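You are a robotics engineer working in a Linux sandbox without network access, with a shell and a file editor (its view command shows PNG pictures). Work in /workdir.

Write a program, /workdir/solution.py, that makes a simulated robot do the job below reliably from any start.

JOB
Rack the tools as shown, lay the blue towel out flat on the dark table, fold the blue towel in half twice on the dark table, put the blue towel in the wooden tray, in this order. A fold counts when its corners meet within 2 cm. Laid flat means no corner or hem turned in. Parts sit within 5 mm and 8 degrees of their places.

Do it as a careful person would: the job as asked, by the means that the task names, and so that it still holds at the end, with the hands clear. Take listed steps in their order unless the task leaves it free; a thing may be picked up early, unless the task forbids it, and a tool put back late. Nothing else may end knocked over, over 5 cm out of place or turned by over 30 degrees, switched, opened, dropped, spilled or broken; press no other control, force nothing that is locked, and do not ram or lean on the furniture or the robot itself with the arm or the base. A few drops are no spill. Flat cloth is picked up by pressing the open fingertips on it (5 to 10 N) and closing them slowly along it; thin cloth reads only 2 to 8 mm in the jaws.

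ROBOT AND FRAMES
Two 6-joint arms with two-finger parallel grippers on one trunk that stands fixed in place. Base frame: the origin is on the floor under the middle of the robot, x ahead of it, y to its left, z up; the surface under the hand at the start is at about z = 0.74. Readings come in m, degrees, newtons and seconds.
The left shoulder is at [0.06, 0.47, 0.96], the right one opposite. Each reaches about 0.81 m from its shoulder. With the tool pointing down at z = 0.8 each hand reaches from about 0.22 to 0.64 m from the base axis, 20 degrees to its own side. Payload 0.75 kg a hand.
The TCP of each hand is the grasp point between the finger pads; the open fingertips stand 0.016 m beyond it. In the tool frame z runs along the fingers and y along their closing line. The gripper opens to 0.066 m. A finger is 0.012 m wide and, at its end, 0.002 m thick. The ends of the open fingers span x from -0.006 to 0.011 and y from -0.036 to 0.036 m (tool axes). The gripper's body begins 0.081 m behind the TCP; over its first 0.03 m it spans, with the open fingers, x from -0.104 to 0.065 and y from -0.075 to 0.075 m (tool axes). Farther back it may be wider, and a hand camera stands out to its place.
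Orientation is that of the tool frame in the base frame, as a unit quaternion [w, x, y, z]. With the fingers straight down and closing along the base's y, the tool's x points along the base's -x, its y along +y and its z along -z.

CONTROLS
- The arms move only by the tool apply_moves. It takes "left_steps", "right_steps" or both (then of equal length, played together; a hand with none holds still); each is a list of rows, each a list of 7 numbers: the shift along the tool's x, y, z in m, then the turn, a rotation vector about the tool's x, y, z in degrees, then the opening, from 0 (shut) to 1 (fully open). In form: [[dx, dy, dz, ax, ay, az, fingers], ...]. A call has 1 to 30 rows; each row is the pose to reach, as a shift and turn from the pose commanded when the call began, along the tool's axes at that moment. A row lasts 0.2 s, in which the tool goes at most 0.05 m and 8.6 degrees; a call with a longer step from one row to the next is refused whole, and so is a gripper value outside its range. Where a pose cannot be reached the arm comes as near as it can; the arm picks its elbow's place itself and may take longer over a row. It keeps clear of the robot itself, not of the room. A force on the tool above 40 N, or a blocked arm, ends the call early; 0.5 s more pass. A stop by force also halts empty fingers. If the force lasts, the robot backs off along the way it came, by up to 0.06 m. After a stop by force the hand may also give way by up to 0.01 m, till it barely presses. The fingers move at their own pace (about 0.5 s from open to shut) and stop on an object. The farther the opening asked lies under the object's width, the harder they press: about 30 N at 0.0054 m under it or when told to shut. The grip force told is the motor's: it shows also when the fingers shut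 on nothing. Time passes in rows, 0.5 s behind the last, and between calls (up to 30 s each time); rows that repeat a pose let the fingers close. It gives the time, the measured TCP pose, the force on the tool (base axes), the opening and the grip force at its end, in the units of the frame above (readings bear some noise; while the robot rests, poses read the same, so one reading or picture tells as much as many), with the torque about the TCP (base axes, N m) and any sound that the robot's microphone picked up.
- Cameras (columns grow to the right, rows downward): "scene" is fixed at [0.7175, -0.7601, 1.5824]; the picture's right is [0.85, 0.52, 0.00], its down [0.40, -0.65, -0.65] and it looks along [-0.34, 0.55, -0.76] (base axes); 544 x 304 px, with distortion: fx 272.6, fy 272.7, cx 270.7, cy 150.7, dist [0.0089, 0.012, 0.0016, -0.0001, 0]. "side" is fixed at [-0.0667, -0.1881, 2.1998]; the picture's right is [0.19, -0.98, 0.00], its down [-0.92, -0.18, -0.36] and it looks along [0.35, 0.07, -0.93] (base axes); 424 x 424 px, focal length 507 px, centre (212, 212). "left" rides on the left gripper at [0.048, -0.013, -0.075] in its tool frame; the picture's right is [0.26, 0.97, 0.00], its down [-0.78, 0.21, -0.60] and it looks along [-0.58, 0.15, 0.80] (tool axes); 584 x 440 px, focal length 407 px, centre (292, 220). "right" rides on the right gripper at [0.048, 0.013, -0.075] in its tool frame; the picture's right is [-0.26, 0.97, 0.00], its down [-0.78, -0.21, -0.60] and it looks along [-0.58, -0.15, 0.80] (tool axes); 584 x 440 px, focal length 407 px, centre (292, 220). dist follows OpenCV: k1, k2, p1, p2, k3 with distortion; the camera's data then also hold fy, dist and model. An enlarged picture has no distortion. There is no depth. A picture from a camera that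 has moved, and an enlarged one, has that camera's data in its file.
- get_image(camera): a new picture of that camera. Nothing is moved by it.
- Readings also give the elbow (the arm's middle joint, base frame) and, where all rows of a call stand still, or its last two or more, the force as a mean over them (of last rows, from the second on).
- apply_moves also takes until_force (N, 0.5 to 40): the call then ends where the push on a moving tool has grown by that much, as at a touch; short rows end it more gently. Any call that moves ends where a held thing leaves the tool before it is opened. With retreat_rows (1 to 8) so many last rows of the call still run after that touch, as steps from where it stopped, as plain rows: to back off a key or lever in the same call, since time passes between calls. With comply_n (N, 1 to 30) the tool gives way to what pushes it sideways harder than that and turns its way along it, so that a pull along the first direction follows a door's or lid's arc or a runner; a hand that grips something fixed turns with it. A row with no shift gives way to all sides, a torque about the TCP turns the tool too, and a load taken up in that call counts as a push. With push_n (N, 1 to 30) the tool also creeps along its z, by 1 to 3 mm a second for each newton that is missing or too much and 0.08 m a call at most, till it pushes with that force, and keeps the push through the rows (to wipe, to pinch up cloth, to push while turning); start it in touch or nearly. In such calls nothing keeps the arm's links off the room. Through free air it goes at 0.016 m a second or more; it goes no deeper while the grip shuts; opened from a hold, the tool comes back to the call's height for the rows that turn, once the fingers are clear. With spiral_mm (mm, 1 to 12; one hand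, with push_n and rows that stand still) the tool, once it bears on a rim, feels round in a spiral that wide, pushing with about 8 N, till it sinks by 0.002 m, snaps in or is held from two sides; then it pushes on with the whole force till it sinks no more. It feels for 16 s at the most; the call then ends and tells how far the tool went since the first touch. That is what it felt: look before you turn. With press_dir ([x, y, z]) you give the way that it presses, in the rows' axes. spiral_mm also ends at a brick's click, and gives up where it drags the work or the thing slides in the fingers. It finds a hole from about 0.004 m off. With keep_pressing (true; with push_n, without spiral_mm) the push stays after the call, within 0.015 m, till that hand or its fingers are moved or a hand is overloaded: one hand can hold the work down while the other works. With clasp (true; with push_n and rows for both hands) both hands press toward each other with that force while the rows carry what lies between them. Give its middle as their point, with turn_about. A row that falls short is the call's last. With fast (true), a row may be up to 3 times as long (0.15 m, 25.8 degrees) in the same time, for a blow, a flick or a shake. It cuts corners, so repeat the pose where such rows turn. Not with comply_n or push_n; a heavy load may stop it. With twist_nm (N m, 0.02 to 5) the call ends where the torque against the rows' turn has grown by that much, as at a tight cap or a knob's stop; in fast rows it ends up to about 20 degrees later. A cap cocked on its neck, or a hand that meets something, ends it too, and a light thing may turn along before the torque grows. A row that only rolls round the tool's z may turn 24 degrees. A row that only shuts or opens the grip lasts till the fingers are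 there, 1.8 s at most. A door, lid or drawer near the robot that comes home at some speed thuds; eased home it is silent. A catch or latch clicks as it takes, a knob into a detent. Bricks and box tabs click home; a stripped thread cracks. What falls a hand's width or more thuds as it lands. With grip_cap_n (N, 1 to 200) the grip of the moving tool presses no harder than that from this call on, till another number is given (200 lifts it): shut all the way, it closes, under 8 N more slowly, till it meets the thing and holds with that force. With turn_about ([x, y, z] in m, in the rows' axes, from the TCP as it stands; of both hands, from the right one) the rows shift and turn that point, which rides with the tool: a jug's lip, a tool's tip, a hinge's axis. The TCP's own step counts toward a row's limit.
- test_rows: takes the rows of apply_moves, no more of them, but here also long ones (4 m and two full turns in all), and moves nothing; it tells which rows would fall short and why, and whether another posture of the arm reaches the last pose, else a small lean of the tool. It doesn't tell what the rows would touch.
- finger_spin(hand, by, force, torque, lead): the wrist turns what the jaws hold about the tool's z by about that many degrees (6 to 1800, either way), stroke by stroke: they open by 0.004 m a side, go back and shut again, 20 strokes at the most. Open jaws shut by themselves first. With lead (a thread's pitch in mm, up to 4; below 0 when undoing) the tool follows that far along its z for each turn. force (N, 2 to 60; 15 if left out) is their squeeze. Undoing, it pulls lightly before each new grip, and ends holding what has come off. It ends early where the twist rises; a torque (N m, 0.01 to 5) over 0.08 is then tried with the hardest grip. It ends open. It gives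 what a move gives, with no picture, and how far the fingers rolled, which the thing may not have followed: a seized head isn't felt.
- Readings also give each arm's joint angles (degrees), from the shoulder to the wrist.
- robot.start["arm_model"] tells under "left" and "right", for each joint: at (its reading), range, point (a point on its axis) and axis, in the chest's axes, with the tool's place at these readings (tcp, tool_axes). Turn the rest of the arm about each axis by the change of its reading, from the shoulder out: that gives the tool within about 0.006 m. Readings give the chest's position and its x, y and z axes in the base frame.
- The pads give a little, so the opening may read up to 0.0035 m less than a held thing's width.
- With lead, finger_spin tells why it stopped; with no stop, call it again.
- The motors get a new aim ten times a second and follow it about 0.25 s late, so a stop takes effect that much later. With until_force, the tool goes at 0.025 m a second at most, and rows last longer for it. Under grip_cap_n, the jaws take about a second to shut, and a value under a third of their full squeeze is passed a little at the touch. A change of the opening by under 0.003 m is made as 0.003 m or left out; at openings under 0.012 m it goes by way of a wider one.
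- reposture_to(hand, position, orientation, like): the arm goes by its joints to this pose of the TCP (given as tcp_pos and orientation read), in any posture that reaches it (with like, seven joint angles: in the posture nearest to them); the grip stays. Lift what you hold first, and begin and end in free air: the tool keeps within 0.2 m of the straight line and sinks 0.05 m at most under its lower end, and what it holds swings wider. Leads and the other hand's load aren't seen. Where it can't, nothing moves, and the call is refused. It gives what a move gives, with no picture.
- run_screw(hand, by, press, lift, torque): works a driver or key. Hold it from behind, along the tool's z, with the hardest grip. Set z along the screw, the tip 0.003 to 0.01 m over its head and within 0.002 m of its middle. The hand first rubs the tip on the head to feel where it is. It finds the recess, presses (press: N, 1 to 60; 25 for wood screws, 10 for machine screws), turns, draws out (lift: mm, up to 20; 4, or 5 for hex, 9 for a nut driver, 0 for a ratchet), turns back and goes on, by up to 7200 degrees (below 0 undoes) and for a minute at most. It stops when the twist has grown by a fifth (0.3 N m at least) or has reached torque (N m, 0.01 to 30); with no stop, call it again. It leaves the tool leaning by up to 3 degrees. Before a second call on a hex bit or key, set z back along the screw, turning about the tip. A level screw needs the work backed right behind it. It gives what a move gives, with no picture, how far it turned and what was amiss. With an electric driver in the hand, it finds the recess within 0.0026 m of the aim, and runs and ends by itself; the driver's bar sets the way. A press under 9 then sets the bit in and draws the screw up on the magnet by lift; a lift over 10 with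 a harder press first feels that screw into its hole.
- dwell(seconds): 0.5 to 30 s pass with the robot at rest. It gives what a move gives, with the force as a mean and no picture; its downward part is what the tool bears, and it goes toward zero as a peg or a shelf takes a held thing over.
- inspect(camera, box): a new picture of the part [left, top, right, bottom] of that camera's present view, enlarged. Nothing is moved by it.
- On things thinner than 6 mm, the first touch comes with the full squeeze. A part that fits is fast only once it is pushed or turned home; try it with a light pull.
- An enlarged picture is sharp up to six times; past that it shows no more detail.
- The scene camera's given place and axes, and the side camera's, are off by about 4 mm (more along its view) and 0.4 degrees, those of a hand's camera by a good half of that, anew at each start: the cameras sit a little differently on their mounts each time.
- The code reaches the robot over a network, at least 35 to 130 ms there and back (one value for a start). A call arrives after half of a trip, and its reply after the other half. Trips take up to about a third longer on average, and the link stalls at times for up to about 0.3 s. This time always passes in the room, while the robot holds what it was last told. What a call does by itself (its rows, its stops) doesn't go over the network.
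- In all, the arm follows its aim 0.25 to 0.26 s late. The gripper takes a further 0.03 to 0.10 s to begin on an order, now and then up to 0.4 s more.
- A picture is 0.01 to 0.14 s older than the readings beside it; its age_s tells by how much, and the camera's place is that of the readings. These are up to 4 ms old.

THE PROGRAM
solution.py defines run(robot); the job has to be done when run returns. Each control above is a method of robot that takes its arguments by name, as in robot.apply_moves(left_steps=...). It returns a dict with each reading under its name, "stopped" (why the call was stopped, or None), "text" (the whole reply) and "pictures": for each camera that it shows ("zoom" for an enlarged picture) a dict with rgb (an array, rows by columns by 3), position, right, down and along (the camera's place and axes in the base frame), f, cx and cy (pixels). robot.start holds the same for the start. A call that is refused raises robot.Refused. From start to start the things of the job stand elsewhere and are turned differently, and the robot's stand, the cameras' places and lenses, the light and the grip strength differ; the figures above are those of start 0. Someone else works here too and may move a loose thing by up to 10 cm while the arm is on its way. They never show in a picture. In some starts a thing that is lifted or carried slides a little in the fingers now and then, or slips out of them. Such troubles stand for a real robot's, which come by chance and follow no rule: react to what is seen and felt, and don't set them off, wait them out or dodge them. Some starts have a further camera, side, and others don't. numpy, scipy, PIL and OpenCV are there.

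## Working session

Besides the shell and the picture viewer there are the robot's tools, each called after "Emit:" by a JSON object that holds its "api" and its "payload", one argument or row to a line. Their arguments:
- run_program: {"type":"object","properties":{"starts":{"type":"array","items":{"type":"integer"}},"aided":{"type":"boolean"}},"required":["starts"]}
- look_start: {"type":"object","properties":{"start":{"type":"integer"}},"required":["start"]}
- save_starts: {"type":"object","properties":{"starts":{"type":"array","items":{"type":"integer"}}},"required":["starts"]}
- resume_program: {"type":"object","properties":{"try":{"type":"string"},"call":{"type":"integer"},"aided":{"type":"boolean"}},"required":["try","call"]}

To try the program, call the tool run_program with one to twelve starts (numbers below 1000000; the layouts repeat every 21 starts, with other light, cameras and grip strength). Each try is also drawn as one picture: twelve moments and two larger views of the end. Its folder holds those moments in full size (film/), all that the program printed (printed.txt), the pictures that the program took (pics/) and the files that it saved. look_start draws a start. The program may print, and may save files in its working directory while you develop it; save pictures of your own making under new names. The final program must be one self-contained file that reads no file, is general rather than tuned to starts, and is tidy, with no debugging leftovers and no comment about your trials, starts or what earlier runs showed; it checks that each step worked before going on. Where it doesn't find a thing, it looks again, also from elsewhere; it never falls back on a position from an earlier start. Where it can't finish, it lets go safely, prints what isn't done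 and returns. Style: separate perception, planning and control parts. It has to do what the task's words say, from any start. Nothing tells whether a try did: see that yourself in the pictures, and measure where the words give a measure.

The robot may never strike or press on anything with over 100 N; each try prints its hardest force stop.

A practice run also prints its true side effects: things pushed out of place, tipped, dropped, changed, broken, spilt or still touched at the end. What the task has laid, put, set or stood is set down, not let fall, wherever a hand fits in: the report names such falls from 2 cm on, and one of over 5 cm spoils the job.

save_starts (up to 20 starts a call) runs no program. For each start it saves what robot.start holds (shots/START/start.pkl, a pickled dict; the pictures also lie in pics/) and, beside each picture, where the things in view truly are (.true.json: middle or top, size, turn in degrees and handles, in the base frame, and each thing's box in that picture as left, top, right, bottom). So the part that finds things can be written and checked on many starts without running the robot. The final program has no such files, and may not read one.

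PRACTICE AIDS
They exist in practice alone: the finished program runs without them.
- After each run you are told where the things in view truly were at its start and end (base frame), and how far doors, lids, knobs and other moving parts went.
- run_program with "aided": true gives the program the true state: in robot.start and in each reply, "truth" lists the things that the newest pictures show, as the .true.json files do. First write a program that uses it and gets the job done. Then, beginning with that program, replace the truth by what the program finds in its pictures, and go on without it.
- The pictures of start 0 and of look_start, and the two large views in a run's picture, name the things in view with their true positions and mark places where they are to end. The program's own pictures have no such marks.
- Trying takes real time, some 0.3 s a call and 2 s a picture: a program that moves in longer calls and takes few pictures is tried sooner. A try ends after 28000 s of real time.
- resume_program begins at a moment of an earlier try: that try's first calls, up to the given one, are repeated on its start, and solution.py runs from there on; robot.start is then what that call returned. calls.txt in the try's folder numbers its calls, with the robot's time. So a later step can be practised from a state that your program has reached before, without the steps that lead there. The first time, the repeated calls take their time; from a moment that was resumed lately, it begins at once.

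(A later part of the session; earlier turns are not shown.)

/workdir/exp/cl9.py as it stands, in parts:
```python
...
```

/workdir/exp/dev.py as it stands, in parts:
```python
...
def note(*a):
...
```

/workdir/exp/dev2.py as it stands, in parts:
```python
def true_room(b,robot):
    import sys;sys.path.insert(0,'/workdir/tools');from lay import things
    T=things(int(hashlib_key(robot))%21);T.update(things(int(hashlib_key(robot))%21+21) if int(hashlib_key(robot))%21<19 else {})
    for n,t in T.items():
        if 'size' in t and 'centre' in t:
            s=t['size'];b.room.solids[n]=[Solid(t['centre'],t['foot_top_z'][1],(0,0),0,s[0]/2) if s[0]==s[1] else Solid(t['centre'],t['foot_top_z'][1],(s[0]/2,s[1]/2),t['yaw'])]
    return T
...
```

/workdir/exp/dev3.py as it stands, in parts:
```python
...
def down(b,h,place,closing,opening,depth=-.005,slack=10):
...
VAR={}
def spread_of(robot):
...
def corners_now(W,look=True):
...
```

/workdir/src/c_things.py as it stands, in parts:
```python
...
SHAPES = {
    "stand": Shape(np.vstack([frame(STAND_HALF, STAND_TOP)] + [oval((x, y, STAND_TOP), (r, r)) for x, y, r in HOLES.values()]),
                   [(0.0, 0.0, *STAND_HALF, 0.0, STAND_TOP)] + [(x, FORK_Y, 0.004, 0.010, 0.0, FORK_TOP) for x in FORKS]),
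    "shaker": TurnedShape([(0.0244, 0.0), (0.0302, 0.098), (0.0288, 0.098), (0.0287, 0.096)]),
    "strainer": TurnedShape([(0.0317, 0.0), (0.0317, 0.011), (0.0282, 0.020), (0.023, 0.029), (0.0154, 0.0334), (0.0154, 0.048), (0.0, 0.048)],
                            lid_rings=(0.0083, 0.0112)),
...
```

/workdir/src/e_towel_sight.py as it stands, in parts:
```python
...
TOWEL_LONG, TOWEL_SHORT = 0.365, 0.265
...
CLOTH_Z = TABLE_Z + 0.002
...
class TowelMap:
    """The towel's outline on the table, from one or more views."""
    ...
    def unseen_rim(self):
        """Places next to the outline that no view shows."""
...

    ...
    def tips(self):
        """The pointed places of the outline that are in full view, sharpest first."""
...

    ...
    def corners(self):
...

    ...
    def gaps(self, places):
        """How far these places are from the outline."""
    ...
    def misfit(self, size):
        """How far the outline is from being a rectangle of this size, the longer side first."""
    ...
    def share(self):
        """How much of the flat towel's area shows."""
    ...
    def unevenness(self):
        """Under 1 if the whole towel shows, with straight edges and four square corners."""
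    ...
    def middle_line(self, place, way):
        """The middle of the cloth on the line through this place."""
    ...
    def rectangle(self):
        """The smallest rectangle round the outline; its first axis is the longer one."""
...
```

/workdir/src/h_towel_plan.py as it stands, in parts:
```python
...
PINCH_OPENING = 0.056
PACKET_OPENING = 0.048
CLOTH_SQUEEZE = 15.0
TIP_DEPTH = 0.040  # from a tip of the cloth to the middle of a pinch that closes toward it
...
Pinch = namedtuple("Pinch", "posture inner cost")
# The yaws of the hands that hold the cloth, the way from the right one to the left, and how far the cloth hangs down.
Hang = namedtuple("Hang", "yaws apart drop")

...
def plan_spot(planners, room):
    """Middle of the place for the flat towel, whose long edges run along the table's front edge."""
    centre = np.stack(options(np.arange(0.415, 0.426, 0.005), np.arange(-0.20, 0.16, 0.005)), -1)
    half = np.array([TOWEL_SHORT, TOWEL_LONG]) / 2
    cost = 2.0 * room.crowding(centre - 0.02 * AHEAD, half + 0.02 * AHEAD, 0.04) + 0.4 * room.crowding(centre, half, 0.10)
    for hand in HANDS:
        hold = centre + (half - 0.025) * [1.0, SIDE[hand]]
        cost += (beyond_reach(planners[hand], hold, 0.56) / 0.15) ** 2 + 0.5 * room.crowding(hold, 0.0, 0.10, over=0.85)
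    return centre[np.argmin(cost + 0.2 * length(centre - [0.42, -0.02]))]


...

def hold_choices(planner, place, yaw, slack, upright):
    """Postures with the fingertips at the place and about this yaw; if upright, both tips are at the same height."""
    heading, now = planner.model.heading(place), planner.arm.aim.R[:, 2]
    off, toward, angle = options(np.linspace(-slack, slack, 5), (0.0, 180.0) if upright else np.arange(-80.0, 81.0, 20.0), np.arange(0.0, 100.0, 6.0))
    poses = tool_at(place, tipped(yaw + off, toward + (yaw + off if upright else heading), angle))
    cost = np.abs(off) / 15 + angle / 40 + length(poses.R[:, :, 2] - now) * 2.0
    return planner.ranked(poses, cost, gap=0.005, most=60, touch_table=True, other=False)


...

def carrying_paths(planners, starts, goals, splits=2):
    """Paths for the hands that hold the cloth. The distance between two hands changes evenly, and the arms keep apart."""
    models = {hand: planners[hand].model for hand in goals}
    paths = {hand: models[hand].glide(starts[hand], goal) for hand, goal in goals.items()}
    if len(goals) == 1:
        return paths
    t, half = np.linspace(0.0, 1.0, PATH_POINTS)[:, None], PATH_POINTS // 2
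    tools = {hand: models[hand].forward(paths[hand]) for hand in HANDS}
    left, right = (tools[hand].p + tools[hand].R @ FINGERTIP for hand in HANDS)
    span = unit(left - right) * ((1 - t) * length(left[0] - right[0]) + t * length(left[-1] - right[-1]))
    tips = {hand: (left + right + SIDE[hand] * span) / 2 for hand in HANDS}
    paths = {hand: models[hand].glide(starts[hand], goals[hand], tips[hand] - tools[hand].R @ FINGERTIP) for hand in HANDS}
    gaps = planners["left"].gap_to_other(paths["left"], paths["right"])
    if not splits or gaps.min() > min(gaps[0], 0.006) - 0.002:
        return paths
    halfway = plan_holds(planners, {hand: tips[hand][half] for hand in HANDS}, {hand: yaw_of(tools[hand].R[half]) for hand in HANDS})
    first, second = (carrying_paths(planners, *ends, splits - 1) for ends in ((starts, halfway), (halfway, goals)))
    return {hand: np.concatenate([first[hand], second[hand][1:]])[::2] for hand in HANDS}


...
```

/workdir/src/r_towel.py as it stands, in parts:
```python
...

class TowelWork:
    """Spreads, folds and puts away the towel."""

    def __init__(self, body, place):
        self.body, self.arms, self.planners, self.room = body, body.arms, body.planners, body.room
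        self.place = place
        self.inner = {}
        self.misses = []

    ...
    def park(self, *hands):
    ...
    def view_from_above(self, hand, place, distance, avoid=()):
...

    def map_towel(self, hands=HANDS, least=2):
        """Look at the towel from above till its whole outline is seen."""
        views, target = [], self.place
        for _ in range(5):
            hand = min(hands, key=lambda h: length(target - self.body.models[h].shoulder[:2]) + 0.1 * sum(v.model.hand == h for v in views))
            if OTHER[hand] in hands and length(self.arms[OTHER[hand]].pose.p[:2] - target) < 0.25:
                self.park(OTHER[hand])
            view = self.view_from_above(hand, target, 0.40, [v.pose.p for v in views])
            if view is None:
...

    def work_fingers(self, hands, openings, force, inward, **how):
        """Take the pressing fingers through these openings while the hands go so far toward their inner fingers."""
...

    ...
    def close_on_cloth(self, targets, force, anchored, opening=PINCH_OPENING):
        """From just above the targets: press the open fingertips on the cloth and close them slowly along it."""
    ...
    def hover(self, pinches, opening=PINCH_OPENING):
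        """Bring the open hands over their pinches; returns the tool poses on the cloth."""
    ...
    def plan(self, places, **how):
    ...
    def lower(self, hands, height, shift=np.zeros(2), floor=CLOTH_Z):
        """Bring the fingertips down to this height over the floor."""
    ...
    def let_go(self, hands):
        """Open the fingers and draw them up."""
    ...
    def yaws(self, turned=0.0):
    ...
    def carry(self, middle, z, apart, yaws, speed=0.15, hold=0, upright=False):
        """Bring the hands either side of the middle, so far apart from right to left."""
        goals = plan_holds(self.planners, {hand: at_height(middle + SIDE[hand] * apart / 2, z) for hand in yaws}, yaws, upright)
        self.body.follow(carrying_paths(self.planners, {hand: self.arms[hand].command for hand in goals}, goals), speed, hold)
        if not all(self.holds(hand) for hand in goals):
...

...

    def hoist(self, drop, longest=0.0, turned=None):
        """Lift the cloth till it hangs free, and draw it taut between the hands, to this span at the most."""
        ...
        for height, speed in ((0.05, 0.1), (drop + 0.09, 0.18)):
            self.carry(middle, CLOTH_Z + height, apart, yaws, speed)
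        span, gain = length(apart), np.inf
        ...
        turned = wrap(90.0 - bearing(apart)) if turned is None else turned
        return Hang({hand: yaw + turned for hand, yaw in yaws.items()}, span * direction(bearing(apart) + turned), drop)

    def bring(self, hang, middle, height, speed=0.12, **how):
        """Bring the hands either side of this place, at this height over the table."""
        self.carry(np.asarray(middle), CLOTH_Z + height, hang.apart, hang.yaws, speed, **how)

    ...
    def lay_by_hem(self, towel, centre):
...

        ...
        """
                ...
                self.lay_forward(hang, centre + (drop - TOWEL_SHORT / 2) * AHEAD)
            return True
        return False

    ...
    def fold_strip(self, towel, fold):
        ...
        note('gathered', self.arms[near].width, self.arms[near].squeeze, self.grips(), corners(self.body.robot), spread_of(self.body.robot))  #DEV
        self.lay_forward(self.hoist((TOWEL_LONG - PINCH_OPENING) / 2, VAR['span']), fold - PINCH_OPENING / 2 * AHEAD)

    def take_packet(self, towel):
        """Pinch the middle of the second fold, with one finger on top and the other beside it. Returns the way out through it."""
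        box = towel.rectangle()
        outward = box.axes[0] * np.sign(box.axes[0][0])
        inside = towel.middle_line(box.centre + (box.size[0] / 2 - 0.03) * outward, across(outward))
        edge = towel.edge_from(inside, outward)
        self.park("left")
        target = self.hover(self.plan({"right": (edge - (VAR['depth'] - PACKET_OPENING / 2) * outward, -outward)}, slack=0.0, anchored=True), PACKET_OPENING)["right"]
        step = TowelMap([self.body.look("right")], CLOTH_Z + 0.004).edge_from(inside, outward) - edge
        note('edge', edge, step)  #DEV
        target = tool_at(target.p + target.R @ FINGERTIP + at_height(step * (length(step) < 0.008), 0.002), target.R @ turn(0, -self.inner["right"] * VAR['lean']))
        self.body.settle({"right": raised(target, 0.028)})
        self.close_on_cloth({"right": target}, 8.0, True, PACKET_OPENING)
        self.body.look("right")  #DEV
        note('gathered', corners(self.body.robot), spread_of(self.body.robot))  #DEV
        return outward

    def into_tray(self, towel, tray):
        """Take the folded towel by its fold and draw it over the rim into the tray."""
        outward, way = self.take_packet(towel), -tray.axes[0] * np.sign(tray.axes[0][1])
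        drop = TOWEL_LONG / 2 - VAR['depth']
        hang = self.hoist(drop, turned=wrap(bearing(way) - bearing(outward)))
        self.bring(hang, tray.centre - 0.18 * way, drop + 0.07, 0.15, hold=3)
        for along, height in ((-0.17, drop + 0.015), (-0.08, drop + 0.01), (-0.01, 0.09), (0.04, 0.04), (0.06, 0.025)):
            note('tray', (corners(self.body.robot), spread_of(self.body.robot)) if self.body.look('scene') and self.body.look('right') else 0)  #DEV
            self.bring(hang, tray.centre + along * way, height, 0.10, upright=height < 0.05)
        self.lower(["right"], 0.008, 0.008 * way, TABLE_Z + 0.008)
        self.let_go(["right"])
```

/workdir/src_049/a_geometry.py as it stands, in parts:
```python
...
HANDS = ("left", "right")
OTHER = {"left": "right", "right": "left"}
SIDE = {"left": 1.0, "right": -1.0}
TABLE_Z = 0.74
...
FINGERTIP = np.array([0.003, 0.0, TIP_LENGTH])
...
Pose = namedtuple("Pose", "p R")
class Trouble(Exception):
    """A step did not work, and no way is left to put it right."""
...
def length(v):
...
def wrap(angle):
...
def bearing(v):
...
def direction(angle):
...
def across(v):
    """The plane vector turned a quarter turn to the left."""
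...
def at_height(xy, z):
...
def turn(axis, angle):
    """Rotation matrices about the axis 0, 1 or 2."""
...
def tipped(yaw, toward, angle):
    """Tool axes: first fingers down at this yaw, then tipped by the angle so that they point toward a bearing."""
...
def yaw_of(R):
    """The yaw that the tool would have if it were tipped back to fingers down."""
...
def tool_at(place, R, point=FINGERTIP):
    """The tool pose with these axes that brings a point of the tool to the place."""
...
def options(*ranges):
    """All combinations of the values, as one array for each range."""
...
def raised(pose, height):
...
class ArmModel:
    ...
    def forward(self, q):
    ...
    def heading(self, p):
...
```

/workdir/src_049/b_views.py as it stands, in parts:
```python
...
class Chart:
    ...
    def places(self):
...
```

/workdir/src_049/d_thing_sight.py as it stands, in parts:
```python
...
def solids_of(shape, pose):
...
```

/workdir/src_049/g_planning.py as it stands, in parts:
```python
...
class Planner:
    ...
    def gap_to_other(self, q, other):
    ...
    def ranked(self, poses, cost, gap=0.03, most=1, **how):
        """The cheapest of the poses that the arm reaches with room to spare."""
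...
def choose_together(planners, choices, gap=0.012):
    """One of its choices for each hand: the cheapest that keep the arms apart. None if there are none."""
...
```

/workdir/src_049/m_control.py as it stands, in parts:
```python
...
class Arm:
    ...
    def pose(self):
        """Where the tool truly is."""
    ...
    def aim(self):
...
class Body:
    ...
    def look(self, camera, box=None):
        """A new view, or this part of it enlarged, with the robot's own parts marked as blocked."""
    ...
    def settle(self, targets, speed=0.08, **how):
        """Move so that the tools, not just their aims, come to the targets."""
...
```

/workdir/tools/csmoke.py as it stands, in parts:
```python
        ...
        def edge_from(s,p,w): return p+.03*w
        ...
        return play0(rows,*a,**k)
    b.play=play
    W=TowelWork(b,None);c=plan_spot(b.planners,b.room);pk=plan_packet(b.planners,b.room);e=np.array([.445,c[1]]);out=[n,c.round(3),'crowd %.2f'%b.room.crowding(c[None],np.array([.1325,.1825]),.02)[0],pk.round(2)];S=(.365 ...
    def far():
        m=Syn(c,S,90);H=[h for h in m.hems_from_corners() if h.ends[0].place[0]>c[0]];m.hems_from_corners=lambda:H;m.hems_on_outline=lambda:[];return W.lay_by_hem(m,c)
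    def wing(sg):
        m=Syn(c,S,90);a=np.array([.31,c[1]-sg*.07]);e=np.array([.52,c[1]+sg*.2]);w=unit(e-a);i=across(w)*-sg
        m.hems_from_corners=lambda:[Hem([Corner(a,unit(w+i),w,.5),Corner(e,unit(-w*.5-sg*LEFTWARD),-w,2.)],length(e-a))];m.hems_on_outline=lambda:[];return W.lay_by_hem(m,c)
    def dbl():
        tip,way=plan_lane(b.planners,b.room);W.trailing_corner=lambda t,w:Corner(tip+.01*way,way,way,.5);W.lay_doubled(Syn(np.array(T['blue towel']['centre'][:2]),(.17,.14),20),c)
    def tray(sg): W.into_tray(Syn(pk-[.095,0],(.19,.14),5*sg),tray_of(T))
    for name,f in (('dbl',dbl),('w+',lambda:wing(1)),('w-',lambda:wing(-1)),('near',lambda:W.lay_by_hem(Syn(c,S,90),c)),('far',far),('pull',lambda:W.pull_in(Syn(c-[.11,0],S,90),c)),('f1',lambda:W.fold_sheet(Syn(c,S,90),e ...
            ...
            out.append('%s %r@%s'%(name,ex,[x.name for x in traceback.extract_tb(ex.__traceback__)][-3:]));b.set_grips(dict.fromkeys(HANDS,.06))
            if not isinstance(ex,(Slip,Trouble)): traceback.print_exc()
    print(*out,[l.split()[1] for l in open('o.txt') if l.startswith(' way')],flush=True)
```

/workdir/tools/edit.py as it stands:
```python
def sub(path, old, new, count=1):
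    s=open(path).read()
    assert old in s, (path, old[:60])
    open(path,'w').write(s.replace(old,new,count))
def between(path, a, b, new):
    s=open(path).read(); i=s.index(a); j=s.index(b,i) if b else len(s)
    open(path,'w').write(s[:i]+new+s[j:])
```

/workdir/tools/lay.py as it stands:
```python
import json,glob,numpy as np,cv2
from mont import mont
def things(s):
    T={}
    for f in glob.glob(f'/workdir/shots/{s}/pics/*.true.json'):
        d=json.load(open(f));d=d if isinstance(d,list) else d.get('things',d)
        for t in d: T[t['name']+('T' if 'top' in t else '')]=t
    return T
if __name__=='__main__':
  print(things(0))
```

```bash
cd /workdir; grep -ln "def true_room" exp/dev*.py; PYTHONPATH=tools python3 - <<'EOF'
from edit import *
import glob
f=[p for p in glob.glob('exp/dev*.py') if 'def true_room' in open(p).read()][0]
sub(f,'    return T\n',"    t=T['wooden tray'];b.room.solids['wooden tray']=solids_of(SHAPES['tray'],Pose(at_height(t['centre'],TABLE_Z),turn(2,t['yaw'])))\n    return T\n")
P='src/r_towel.py'
between(P,'    def map_towel(','    def work_fingers(','''    def view_of_place(self, target, hands, views):
        """A view from above by the nearer hand, but rather by one that has taken few of these views."""
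        hand = min(hands, key=lambda h: length(target - self.body.models[h].shoulder[:2]) + 0.1 * sum(v.model.hand == h for v in views))
        if OTHER[hand] in hands and length(self.arms[OTHER[hand]].pose.p[:2] - target) < 0.25:
            self.park(OTHER[hand])
        return self.view_from_above(hand, target, 0.40, [view.pose.p for view in views])

    def map_towel(self, hands=HANDS, least=2):
        """Look at the towel from above till its whole outline is seen; if it is not at its last place, search the table."""
        for target in [self.place, *TOWEL_SEARCH]:
            view = self.view_of_place(target, hands, [])
            towel = view and TowelMap([view])
            if towel and towel.found:
                break
        else:
            raise Trouble("the towel is not found")
        while len(towel.views) < 5:
            unseen = towel.unseen_rim()
            if len(unseen) < 10 and len(towel.views) >= least:
                break
            target = towel.centre if len(unseen) < 10 else (towel.centre + unseen[np.argmax(length(unseen - towel.centre))]) / 2
            view = self.view_of_place(target, hands, towel.views)
            better = view and TowelMap(towel.views + [view])
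            if not (better and better.found):
                break
            towel = better
        self.place = towel.centre
        note('MAP share %.3f misfit %.4f un %.2f' % (towel.share(), towel.misfit(towel.rectangle().size), towel.unevenness()), towel.rectangle().size, [round(c.flaw, 1) for c in towel.corners()], corners_now(self, False))  #DEV
        return towel

''')
sub(P,'''class TowelWork:''','''TOWEL_SEARCH = np.array([(0.42, -0.10), (0.62, -0.35), (0.40, -0.45), (0.62, 0.0), (0.42, 0.25), (0.65, -0.60)])


class TowelWork:''')
between(P,'    def take_packet(',None,'''    def take_packet(self, towel):
        """Pinch the middle of the second fold, with one finger on top and the other beside it. Returns the way out through it."""
        box = towel.rectangle()
        outward = box.axes[0] * np.sign(box.axes[0][0])
        inside = towel.middle_line(box.centre + (box.size[0] / 2 - 0.03) * outward, across(outward))
        edge = towel.edge_from(inside, outward)
        self.park("left")
        target = self.hover(self.plan({"right": (edge - (PACKET_DEPTH - PACKET_OPENING / 2) * outward, -outward)}, slack=0.0, anchored=True), PACKET_OPENING)["right"]
        step = TowelMap([self.body.look("right")], CLOTH_Z + 0.004).edge_from(inside, outward) - edge
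        note('edge', edge, step)  #DEV
        target = tool_at(target.p + target.R @ FINGERTIP + at_height(step * (length(step) < 0.012), 0.002), target.R @ turn(0, -self.inner["right"] * 4.5))
        self.body.settle({"right": raised(target, 0.028)})
        self.close_on_cloth({"right": target}, 8.0, True, PACKET_OPENING)
        self.body.look("right")  #DEV
        note('gathered', corners(self.body.robot), spread_of(self.body.robot))  #DEV
        return outward

    def into_tray(self, towel, tray):
        """Take the folded towel by its fold and draw it over the rim into the tray."""
        outward, way = self.take_packet(towel), -tray.axes[0] * np.sign(tray.axes[0][1])
        hang = self.hoist(TOWEL_LONG / 2 - 0.01, turned=wrap(bearing(way) - bearing(outward)))
        self.bring(hang, tray.centre - 0.17 * way, hang.drop + 0.07, 0.15, hold=3)
        for along, height in VAR['tray']:
            note('tray', corners_now(self), spread_of(self.body.robot))  #DEV
            self.bring(hang, tray.centre + along * way, height, 0.10, upright=height < 0.05)
        self.lower(["right"], 0.008, 0.008 * way, TABLE_Z + 0.008)
        note('tray', corners_now(self), spread_of(self.body.robot))  #DEV
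        self.let_go(["right"])

''')
sub('src/h_towel_plan.py','PACKET_OPENING = 0.048\n','PACKET_OPENING, PACKET_DEPTH = 0.048, 0.033\n')
sub('tools/csmoke.py','traceback.print_exc()','traceback.print_exc(limit=-1);sys.exit()')
EOF
tools/build.sh exp/cl9.py; cd tools; ONLY="f2 t+ t-" V=1 python3 csmoke.py 4 20 14 2>&1 | cut -c1-160 | head -40
```

```text
exp/dev2.py
0.007 ['fold_strip', 'lay_forward', 'bring', 'carry', 'follow']
-0.007 ['fold_strip', 'lay_forward', 'bring', 'carry', 'follow']
4 [0.415 0.06 ] crowd 0.00 [ 0.48 -0.03] f2 43 gap -7 t+ 34 gap 255 t- 32 gap 246 []
-0.016 ['fold_strip', 'lay_forward', 'bring', 'carry', 'follow']
20 [0.415 0.01 ] crowd 0.00 [ 0.48 -0.08] f2 41 gap -16 t+ 34 gap 271 t- 32 gap 266 []
-0.007 ['fold_strip', 'lay_forward', 'bring', 'carry', 'follow']
14 [0.415 0.1  ] crowd 0.00 [0.48 0.  ] f2 42 gap -7 t+ 34 gap 214 t- 32 gap 249 []
```

```bash
cd /workdir/tools; cat > /tmp/dbg.py <<'EOF'
s=open('/workdir/tools/csmoke.py').read()
s=s.replace("    b.play=play\n","""    b.play=play
    cp0=g['carrying_paths']
    def cp(pl,st,go,splits=2):
        r=cp0(pl,st,go,splits)
        if len(go)==2:
            gp=pl['left'].gap_to_other(r['left'],r['right'])
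            print(splits,(gp[::4]*1e3).round(),*[(h,b.models[h].forward(go[h]).R[:,2].round(2),round(yaw_of(b.models[h].forward(go[h]).R))) for h in HANDS])
        return r
    g['carrying_paths']=cp
""")
exec(s)
EOF
PYTHONPATH=. ONLY="f2" python3 /tmp/dbg.py 20 4 2>&1 | cut -c1-200 | sed 's/array//g' | head -40
```

```text
Traceback (most recent call last):
  File "/tmp/dbg.py", line 12, in <module>
    exec(s)
    ~~~~^^^
  File "<string>", line 2, in <module>
  File "/workdir/tools/fake.py", line 2, in <module>
    from lib import *
  File "/workdir/tools/lib.py", line 4, in <module>
    from dl import *
  File "/workdir/tools/dl.py", line 1, in <module>
    import pickle,cv2,numpy as np,sys,glob
ModuleNotFoundError: No module named 'cv2'
```

```bash
cd /workdir/tools; echo $PYTHONPATH; cp /tmp/dbg.py dbg.py; ONLY="f2" python3 dbg.py 20 4 2>&1 | cut -c1-200 | sed 's/array//g' | head -40
```

```text
2 [36. 36. 36. 35. 35. 34. 33. 33. 32.] ('left', ([ 0.18, -0.1 , -0.98]), 0) ('right', ([ 0.67, -0.01, -0.74]), 0)
2 [32. 33. 32. 32. 31. 30. 29. 29. 28.] ('left', ([ 0.27, -0.31, -0.91]), 0) ('right', ([ 0.67, -0.01, -0.74]), 0)
2 [28. 33. 38. 32. 24. 17. 13. 15. 15.] ('left', ([-0.01, -0.31, -0.95]), 90) ('right', ([ 0.67,  0.04, -0.74]), 89)
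2 [15. 15. 15. 16. 16. 16. 16. 15. 15.] ('left', ([-0.01, -0.31, -0.95]), 90) ('right', ([ 0.67,  0.04, -0.74]), 89)
2 [15. 14. 13. 13. 13. 14. 16. 18. 21.] ('left', ([-0.06, -0.3 , -0.95]), 90) ('right', ([ 0.58,  0.11, -0.81]), 89)
1 [21. 19. 18. 17. 16. 15. 14. 13. 12.] ('left', ([-0.04, -0.31, -0.95]), 90) ('right', ([ 0.59,  0.05, -0.81]), 87)
0 [12. 13. 14. 15. 16. 16. 16. 17. 17.] ('left', ([-0.03, -0.41, -0.91]), 90) ('right', ([ 0.59,  0.03, -0.81]), 87)
0 [ 17.   7.  -3. -11. -16. -15.  -8.   3.  17.] ('left', ([-0.  , -0.31, -0.95]), 90) ('right', ([ 0.  ,  0.31, -0.95]), 89)
1 [ 12.  14.  16.  16.  17.  -3. -16.  -8.  17.] ('left', ([-0.  , -0.31, -0.95]), 90) ('right', ([ 0.  ,  0.31, -0.95]), 89)
2 [ 21.  18.  16.  14.  12.  16.  17. -16.  17.] ('left', ([-0.  , -0.31, -0.95]), 90) ('right', ([ 0.  ,  0.31, -0.95]), 89)
20 [0.415 0.01 ] crowd 0.00 [ 0.48 -0.08] f2 41 gap -16 []
2 [21. 21. 21. 21. 21. 21. 21. 21. 21.] ('left', ([-0.,  0., -1.]), 0) ('right', ([ 0.5 ,  0.02, -0.87]), 0)
2 [21. 20. 19. 18. 17. 17. 17. 19. 21.] ('left', ([ 0.09, -0.19, -0.98]), 0) ('right', ([ 0.46,  0.19, -0.87]), 0)
2 [21. 18. 19. 19. 16. 11.  7.  7. 12.] ('left', ([-0.07, -0.2 , -0.98]), 89) ('right', ([ 0.45,  0.23, -0.87]), 89)
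2 [12. 13. 13. 14. 14. 14. 13. 13. 12.] ('left', ([-0.07, -0.2 , -0.98]), 89) ('right', ([ 0.45,  0.23, -0.87]), 89)
2 [12. 12. 12. 12. 12. 13. 14. 16. 17.] ('left', ([-0.1 , -0.18, -0.98]), 89) ('right', ([ 0.41,  0.28, -0.87]), 89)
1 [17. 17. 16. 15. 15. 14. 14. 13. 13.] ('left', ([-0.09, -0.19, -0.98]), 89) ('right', ([ 0.44,  0.25, -0.87]), 88)
0 [13. 13. 13. 13. 13. 14. 14. 14. 14.] ('left', ([-0.14, -0.15, -0.98]), 89) ('right', ([ 0.45,  0.23, -0.87]), 87)
0 [14.  7.  1. -5. -7. -7. -3.  4. 14.] ('left', ([-0.  , -0.1 , -0.99]), 89) ('right', ([ 0.01,  0.41, -0.91]), 89)
1 [13. 13. 13. 14. 14.  1. -7. -3. 14.] ('left', ([-0.  , -0.1 , -0.99]), 89) ('right', ([ 0.01,  0.41, -0.91]), 89)
2 [17. 16. 15. 14. 13. 13. 14. -7. 14.] ('left', ([-0.  , -0.1 , -0.99]), 89) ('right', ([ 0.01,  0.41, -0.91]), 89)
4 [0.415 0.06 ] crowd 0.00 [ 0.48 -0.03] f2 43 gap -7 []
```

```bash
cd /workdir; cat > tools/e.sh <<'EOF'
#!/bin/bash
cd /workdir; PYTHONPATH=/workdir/tools:$PYTHONPATH python3 -c "from edit import *
import sys;exec(sys.stdin.read())"
EOF
chmod +x tools/e.sh; tools/e.sh <<'EOF'
P='src/h_towel_plan.py'
between(P,'def hold_choices(','def carrying_paths(','''def hold_choices(planner, place, yaw, slack, upright, like):
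    """Postures with the fingertips at the place, at about this yaw and pointing like these axes; if upright, both tips are level."""
    pointing = turn(2, upright * (yaw - yaw_of(like))) @ like[:, 2]
    off, toward, angle = options(np.linspace(-slack, slack, 5), (0.0, 180.0) if upright else np.arange(-80.0, 81.0, 20.0), np.arange(0.0, 100.0, 6.0))
    poses = tool_at(place, tipped(yaw + off, toward + (yaw + off if upright else planner.model.heading(place)), angle))
    cost = np.abs(off) / 15 + angle / 40 + length(poses.R[:, :, 2] - pointing) * 2.0
    return planner.ranked(poses, cost, gap=0.005, most=60, touch_table=True, other=False)


def plan_holds(planners, places, yaws, like, upright=False):
    """Postures in which the hands hold the cloth at these places, with tool axes much like those given."""
    for slack, level, gap in ((10.0, upright, 0.024), (10.0, False, 0.016), (60.0, False, 0.012)):
        found = choose_together(planners, {hand: hold_choices(planners[hand], places[hand], yaw, slack, level, like[hand]) for hand, yaw in yaws.items()}, gap)
        if found is not None:
            return {hand: choice.posture for hand, choice in found.items()}
    note("no hold", places, yaws)  #DEV
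    raise Trouble("the arms cannot hold the towel there")


''')
sub(P,'''    if not splits or gaps.min() > min(gaps[0], 0.006) - 0.002:
        return paths
    halfway = plan_holds(planners, {hand: tips[hand][half] for hand in HANDS}, {hand: yaw_of(tools[hand].R[half]) for hand in HANDS})
''','''    if not splits or gaps.min() > min(gaps[0], gaps[-1], 0.014) - 0.002:
        return paths
    like = {hand: tools[hand].R[half] for hand in HANDS}
    halfway = plan_holds(planners, {hand: tips[hand][half] for hand in HANDS}, {hand: yaw_of(like[hand]) for hand in HANDS}, like)
''')
sub(P,'''# The yaws of the hands that hold the cloth, the way from the right one to the left, and how far the cloth hangs down.
Hang = namedtuple("Hang", "yaws apart drop")''','''# The yaws of the hands that hold the cloth, the way from the right one to the left, how far the cloth hangs down,
# and whether the two tips of each hand are to stay level.
Hang = namedtuple("Hang", "yaws apart drop upright")''')
P='src/r_towel.py'
sub(P,'''        goals = plan_holds(self.planners, {hand: at_height(middle + SIDE[hand] * apart / 2, z) for hand in yaws}, yaws, upright)
''','''        places = {hand: at_height(middle + SIDE[hand] * apart / 2, z) for hand in yaws}
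        goals = plan_holds(self.planners, places, yaws, {hand: self.arms[hand].aim.R for hand in yaws}, upright)
''')
sub(P,'def hoist(self, drop, longest=0.0, turned=None):','def hoist(self, drop, longest=0.0, turned=None, upright=False):')
sub(P,'self.carry(middle, CLOTH_Z + height, apart, yaws, speed)','self.carry(middle, CLOTH_Z + height, apart, yaws, speed, upright=upright)')
sub(P,'span * direction(bearing(apart) + turned), drop)','span * direction(bearing(apart) + turned), drop, upright)')
sub(P,'''    def bring(self, hang, middle, height, speed=0.12, **how):
        """Bring the hands either side of this place, at this height over the table."""
        self.carry(np.asarray(middle), CLOTH_Z + height, hang.apart, hang.yaws, speed, **how)''','''    def bring(self, hang, middle, height, speed=0.12, hold=0, upright=False):
        """Bring the hands either side of this place, at this height over the table."""
        self.carry(np.asarray(middle), CLOTH_Z + height, hang.apart, hang.yaws, speed, hold, upright or hang.upright)''')
sub(P,"self.hoist((TOWEL_LONG - PINCH_OPENING) / 2, VAR['span'])","self.hoist((TOWEL_LONG - PINCH_OPENING) / 2, upright=True)")
sub(P,"turned=wrap(bearing(way) - bearing(outward)))","turned=wrap(bearing(way) - bearing(outward)), upright=True)")
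sub(P,"height, 0.10, upright=height < 0.05)","height, 0.10)")
EOF
tools/build.sh exp/cl9.py; cd tools; python3 csmoke.py 2>&1 | sed 's/ gap /\//g' | cut -c1-230 | head -24
```

```text
0 [ 0.415 -0.09 ] crowd 0.00 [ 0.48 -0.08] dbl 81/147 w+ 61/51 w- 59/74 near 58/75 far 32/89 pull 16/126 f1 30/68 f2 42/21 t+ 34/271 t- 32/284 []
1 [ 0.415 -0.055] crowd 1.38 [ 0.48 -0.08] dbl 82/107 w+ 61/55 w- 59/59 near 58/67 far 32/79 pull 16/113 f1 30/70 f2 43/21 t+ 34/271 t- 32/284 []
2 [ 0.415 -0.09 ] crowd 0.00 [ 0.48 -0.08] dbl 67/162 w+ 59/51 w- 59/74 near 58/75 far 33/95 pull 16/126 f1 30/68 f2 42/21 t+ 34/271 t- 32/284 []
3 [0.415 0.055] crowd 0.19 [ 0.48 -0.03] dbl 81/108 w+ 61/59 w- 60/55 near 58/76 far 32/79 pull 16/125 f1 30/68 f2 43/18 t+ 35/250 t- 32/260 []
4 [0.415 0.06 ] crowd 0.00 [ 0.48 -0.03] dbl 81/108 w+ 61/59 w- 60/55 near 58/76 far 32/94 pull 16/125 f1 30/68 f2 43/17 t+ 35/255 t- 32/251 []
5 [ 0.415 -0.03 ] crowd 0.00 [ 0.48 -0.08] dbl 82/107 w+ 61/56 w- 59/58 near 58/76 far 32/88 pull 15/125 f1 30/69 f2 41/22 t+ 34/271 t- 32/284 []
6 [0.415 0.05 ] crowd 0.00 [ 0.48 -0.06] dbl 81/125 w+ 61/59 w- 59/55 near 58/77 far 32/80 pull 16/127 f1 30/70 f2 45/16 t+ 34/267 t- 32/264 []
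7 [ 0.415 -0.055] crowd 0.00 [ 0.48 -0.08] dbl 83/107 w+ 61/55 w- 58/59 near 57/77 far 32/79 pull 16/127 f1 30/70 f2 43/21 t+ 34/271 t- 32/284 []
8 [0.415 0.015] crowd 0.00 [ 0.48 -0.08] dbl 82/140 w+ 61/58 w- 59/58 near 58/76 far 32/79 pull 15/125 f1 30/69 f2 41/17 t+ 34/271 t- 32/284 []
9 [ 0.415 -0.115] crowd 0.00 [ 0.48 -0.08] dbl 81/172 w+ 61/55 w- 59/90 near 58/80 far 33/108 pull 16/128 f1 30/74 f2 41/24 t+ 34/271 t- 32/284 []
10 [0.415 0.005] crowd 0.00 [ 0.48 -0.08] dbl 82/107 w+ 61/56 w- 59/57 near 58/78 far 32/80 pull 15/126 f1 29/70 f2 41/17 t+ 34/271 t- 32/284 []
11 [ 0.415 -0.11 ] crowd 0.15 [ 0.48 -0.08] dbl 67/170 w+ 60/50 w- 59/90 near 59/75 far 32/106 pull 16/127 f1 30/67 f2 43/22 t+ 34/271 t- 32/284 []
12 [ 0.415 -0.015] crowd 0.00 [ 0.48 -0.08] dbl 82/107 w+ 60/53 w- 58/51 near 57/76 far 32/79 pull 15/125 f1 30/69 f2 41/19 t+ 34/271 t- 32/284 []
13 [ 0.415 -0.105] crowd 0.58 [ 0.48 -0.08] dbl 81/172 w+ 61/55 w- 58/74 near 58/75 far 3/1000 FALSE pull 13/126 f1 30/67 f2 43/22 t+ 34/271 t- 32/284 []
14 [0.415 0.1  ] crowd 0.00 [0.48 0.  ] dbl 81/98 w+ 61/74 w- 59/55 near 58/75 far 32/95 pull 16/126 f1 30/67 f2 43/22 t+ 35/246 t- 32/247 []
15 [0.415 0.005] crowd 0.00 [ 0.48 -0.08] dbl 82/100 w+ 61/56 w- 59/57 near 58/78 far 32/80 pull 15/126 f1 29/70 f2 41/18 t+ 34/268 t- 32/279 []
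16 [ 0.415 -0.095] crowd 0.00 [ 0.48 -0.08] dbl 81/172 w+ 61/55 w- 59/74 near 58/75 far 32/93 pull 16/126 f1 30/68 f2 42/21 t+ 34/271 t- 32/284 []
17 [ 0.415 -0.005] crowd 0.00 [ 0.48 -0.08] dbl 82/107 w+ 61/57 w- 59/56 near 58/76 far 32/79 pull 15/125 f1 29/69 f2 41/18 t+ 34/271 t- 32/284 []
18 [ 0.415 -0.01 ] crowd 0.00 [ 0.48 -0.08] dbl 82/140 w+ 61/59 w- 59/56 near 58/78 far 32/80 pull 15/126 f1 29/70 f2 41/19 t+ 34/271 t- 32/284 []
19 [ 0.415 -0.075] crowd 0.00 [ 0.48 -0.08] dbl 81/139 w+ 61/55 w- 59/59 near 58/76 far 32/94 pull 16/125 f1 30/68 f2 42/20 t+ 34/271 t- 32/284 []
20 [0.415 0.01 ] crowd 0.00 [ 0.48 -0.08] dbl 82/107 w+ 61/56 w- 59/59 near 58/76 far 32/74 pull 15/125 f1 29/69 f2 41/17 t+ 34/271 t- 32/284 []
```

```bash
cd /workdir; tools/e.sh <<'EOF'
P='src/h_towel_plan.py'
sub(P,'np.arange(0.415, 0.426, 0.005)','np.arange(0.405, 0.426, 0.005)')
sub(P,'return centre[np.argmin(cost + 0.2 * length(centre - [0.42, -0.02]))]','return centre[np.argmin(cost + 0.2 * length(centre - [0.42, -0.02]) + 25.0 * np.maximum(0.415 - centre[:, 0], 0.0))]')
EOF
tools/build.sh exp/cl9.py; cd tools; ONLY="pull" python3 csmoke.py 1 3 11 13 5 2>&1 | cut -c1-100 | head; cd ..; echo -n 0 > exp/counter
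```

```text
1 [ 0.415 -0.055] crowd 1.38 [ 0.48 -0.08] pull 15 gap 113 []
3 [0.415 0.055] crowd 0.19 [ 0.48 -0.03] pull 16 gap 125 []
11 [ 0.415 -0.11 ] crowd 0.15 [ 0.48 -0.08] pull 15 gap 127 []
13 [ 0.405 -0.115] crowd 0.08 [ 0.48 -0.08] pull 15 gap 127 []
5 [ 0.415 -0.03 ] crowd 0.00 [ 0.48 -0.08] pull 15 gap 125 []
```

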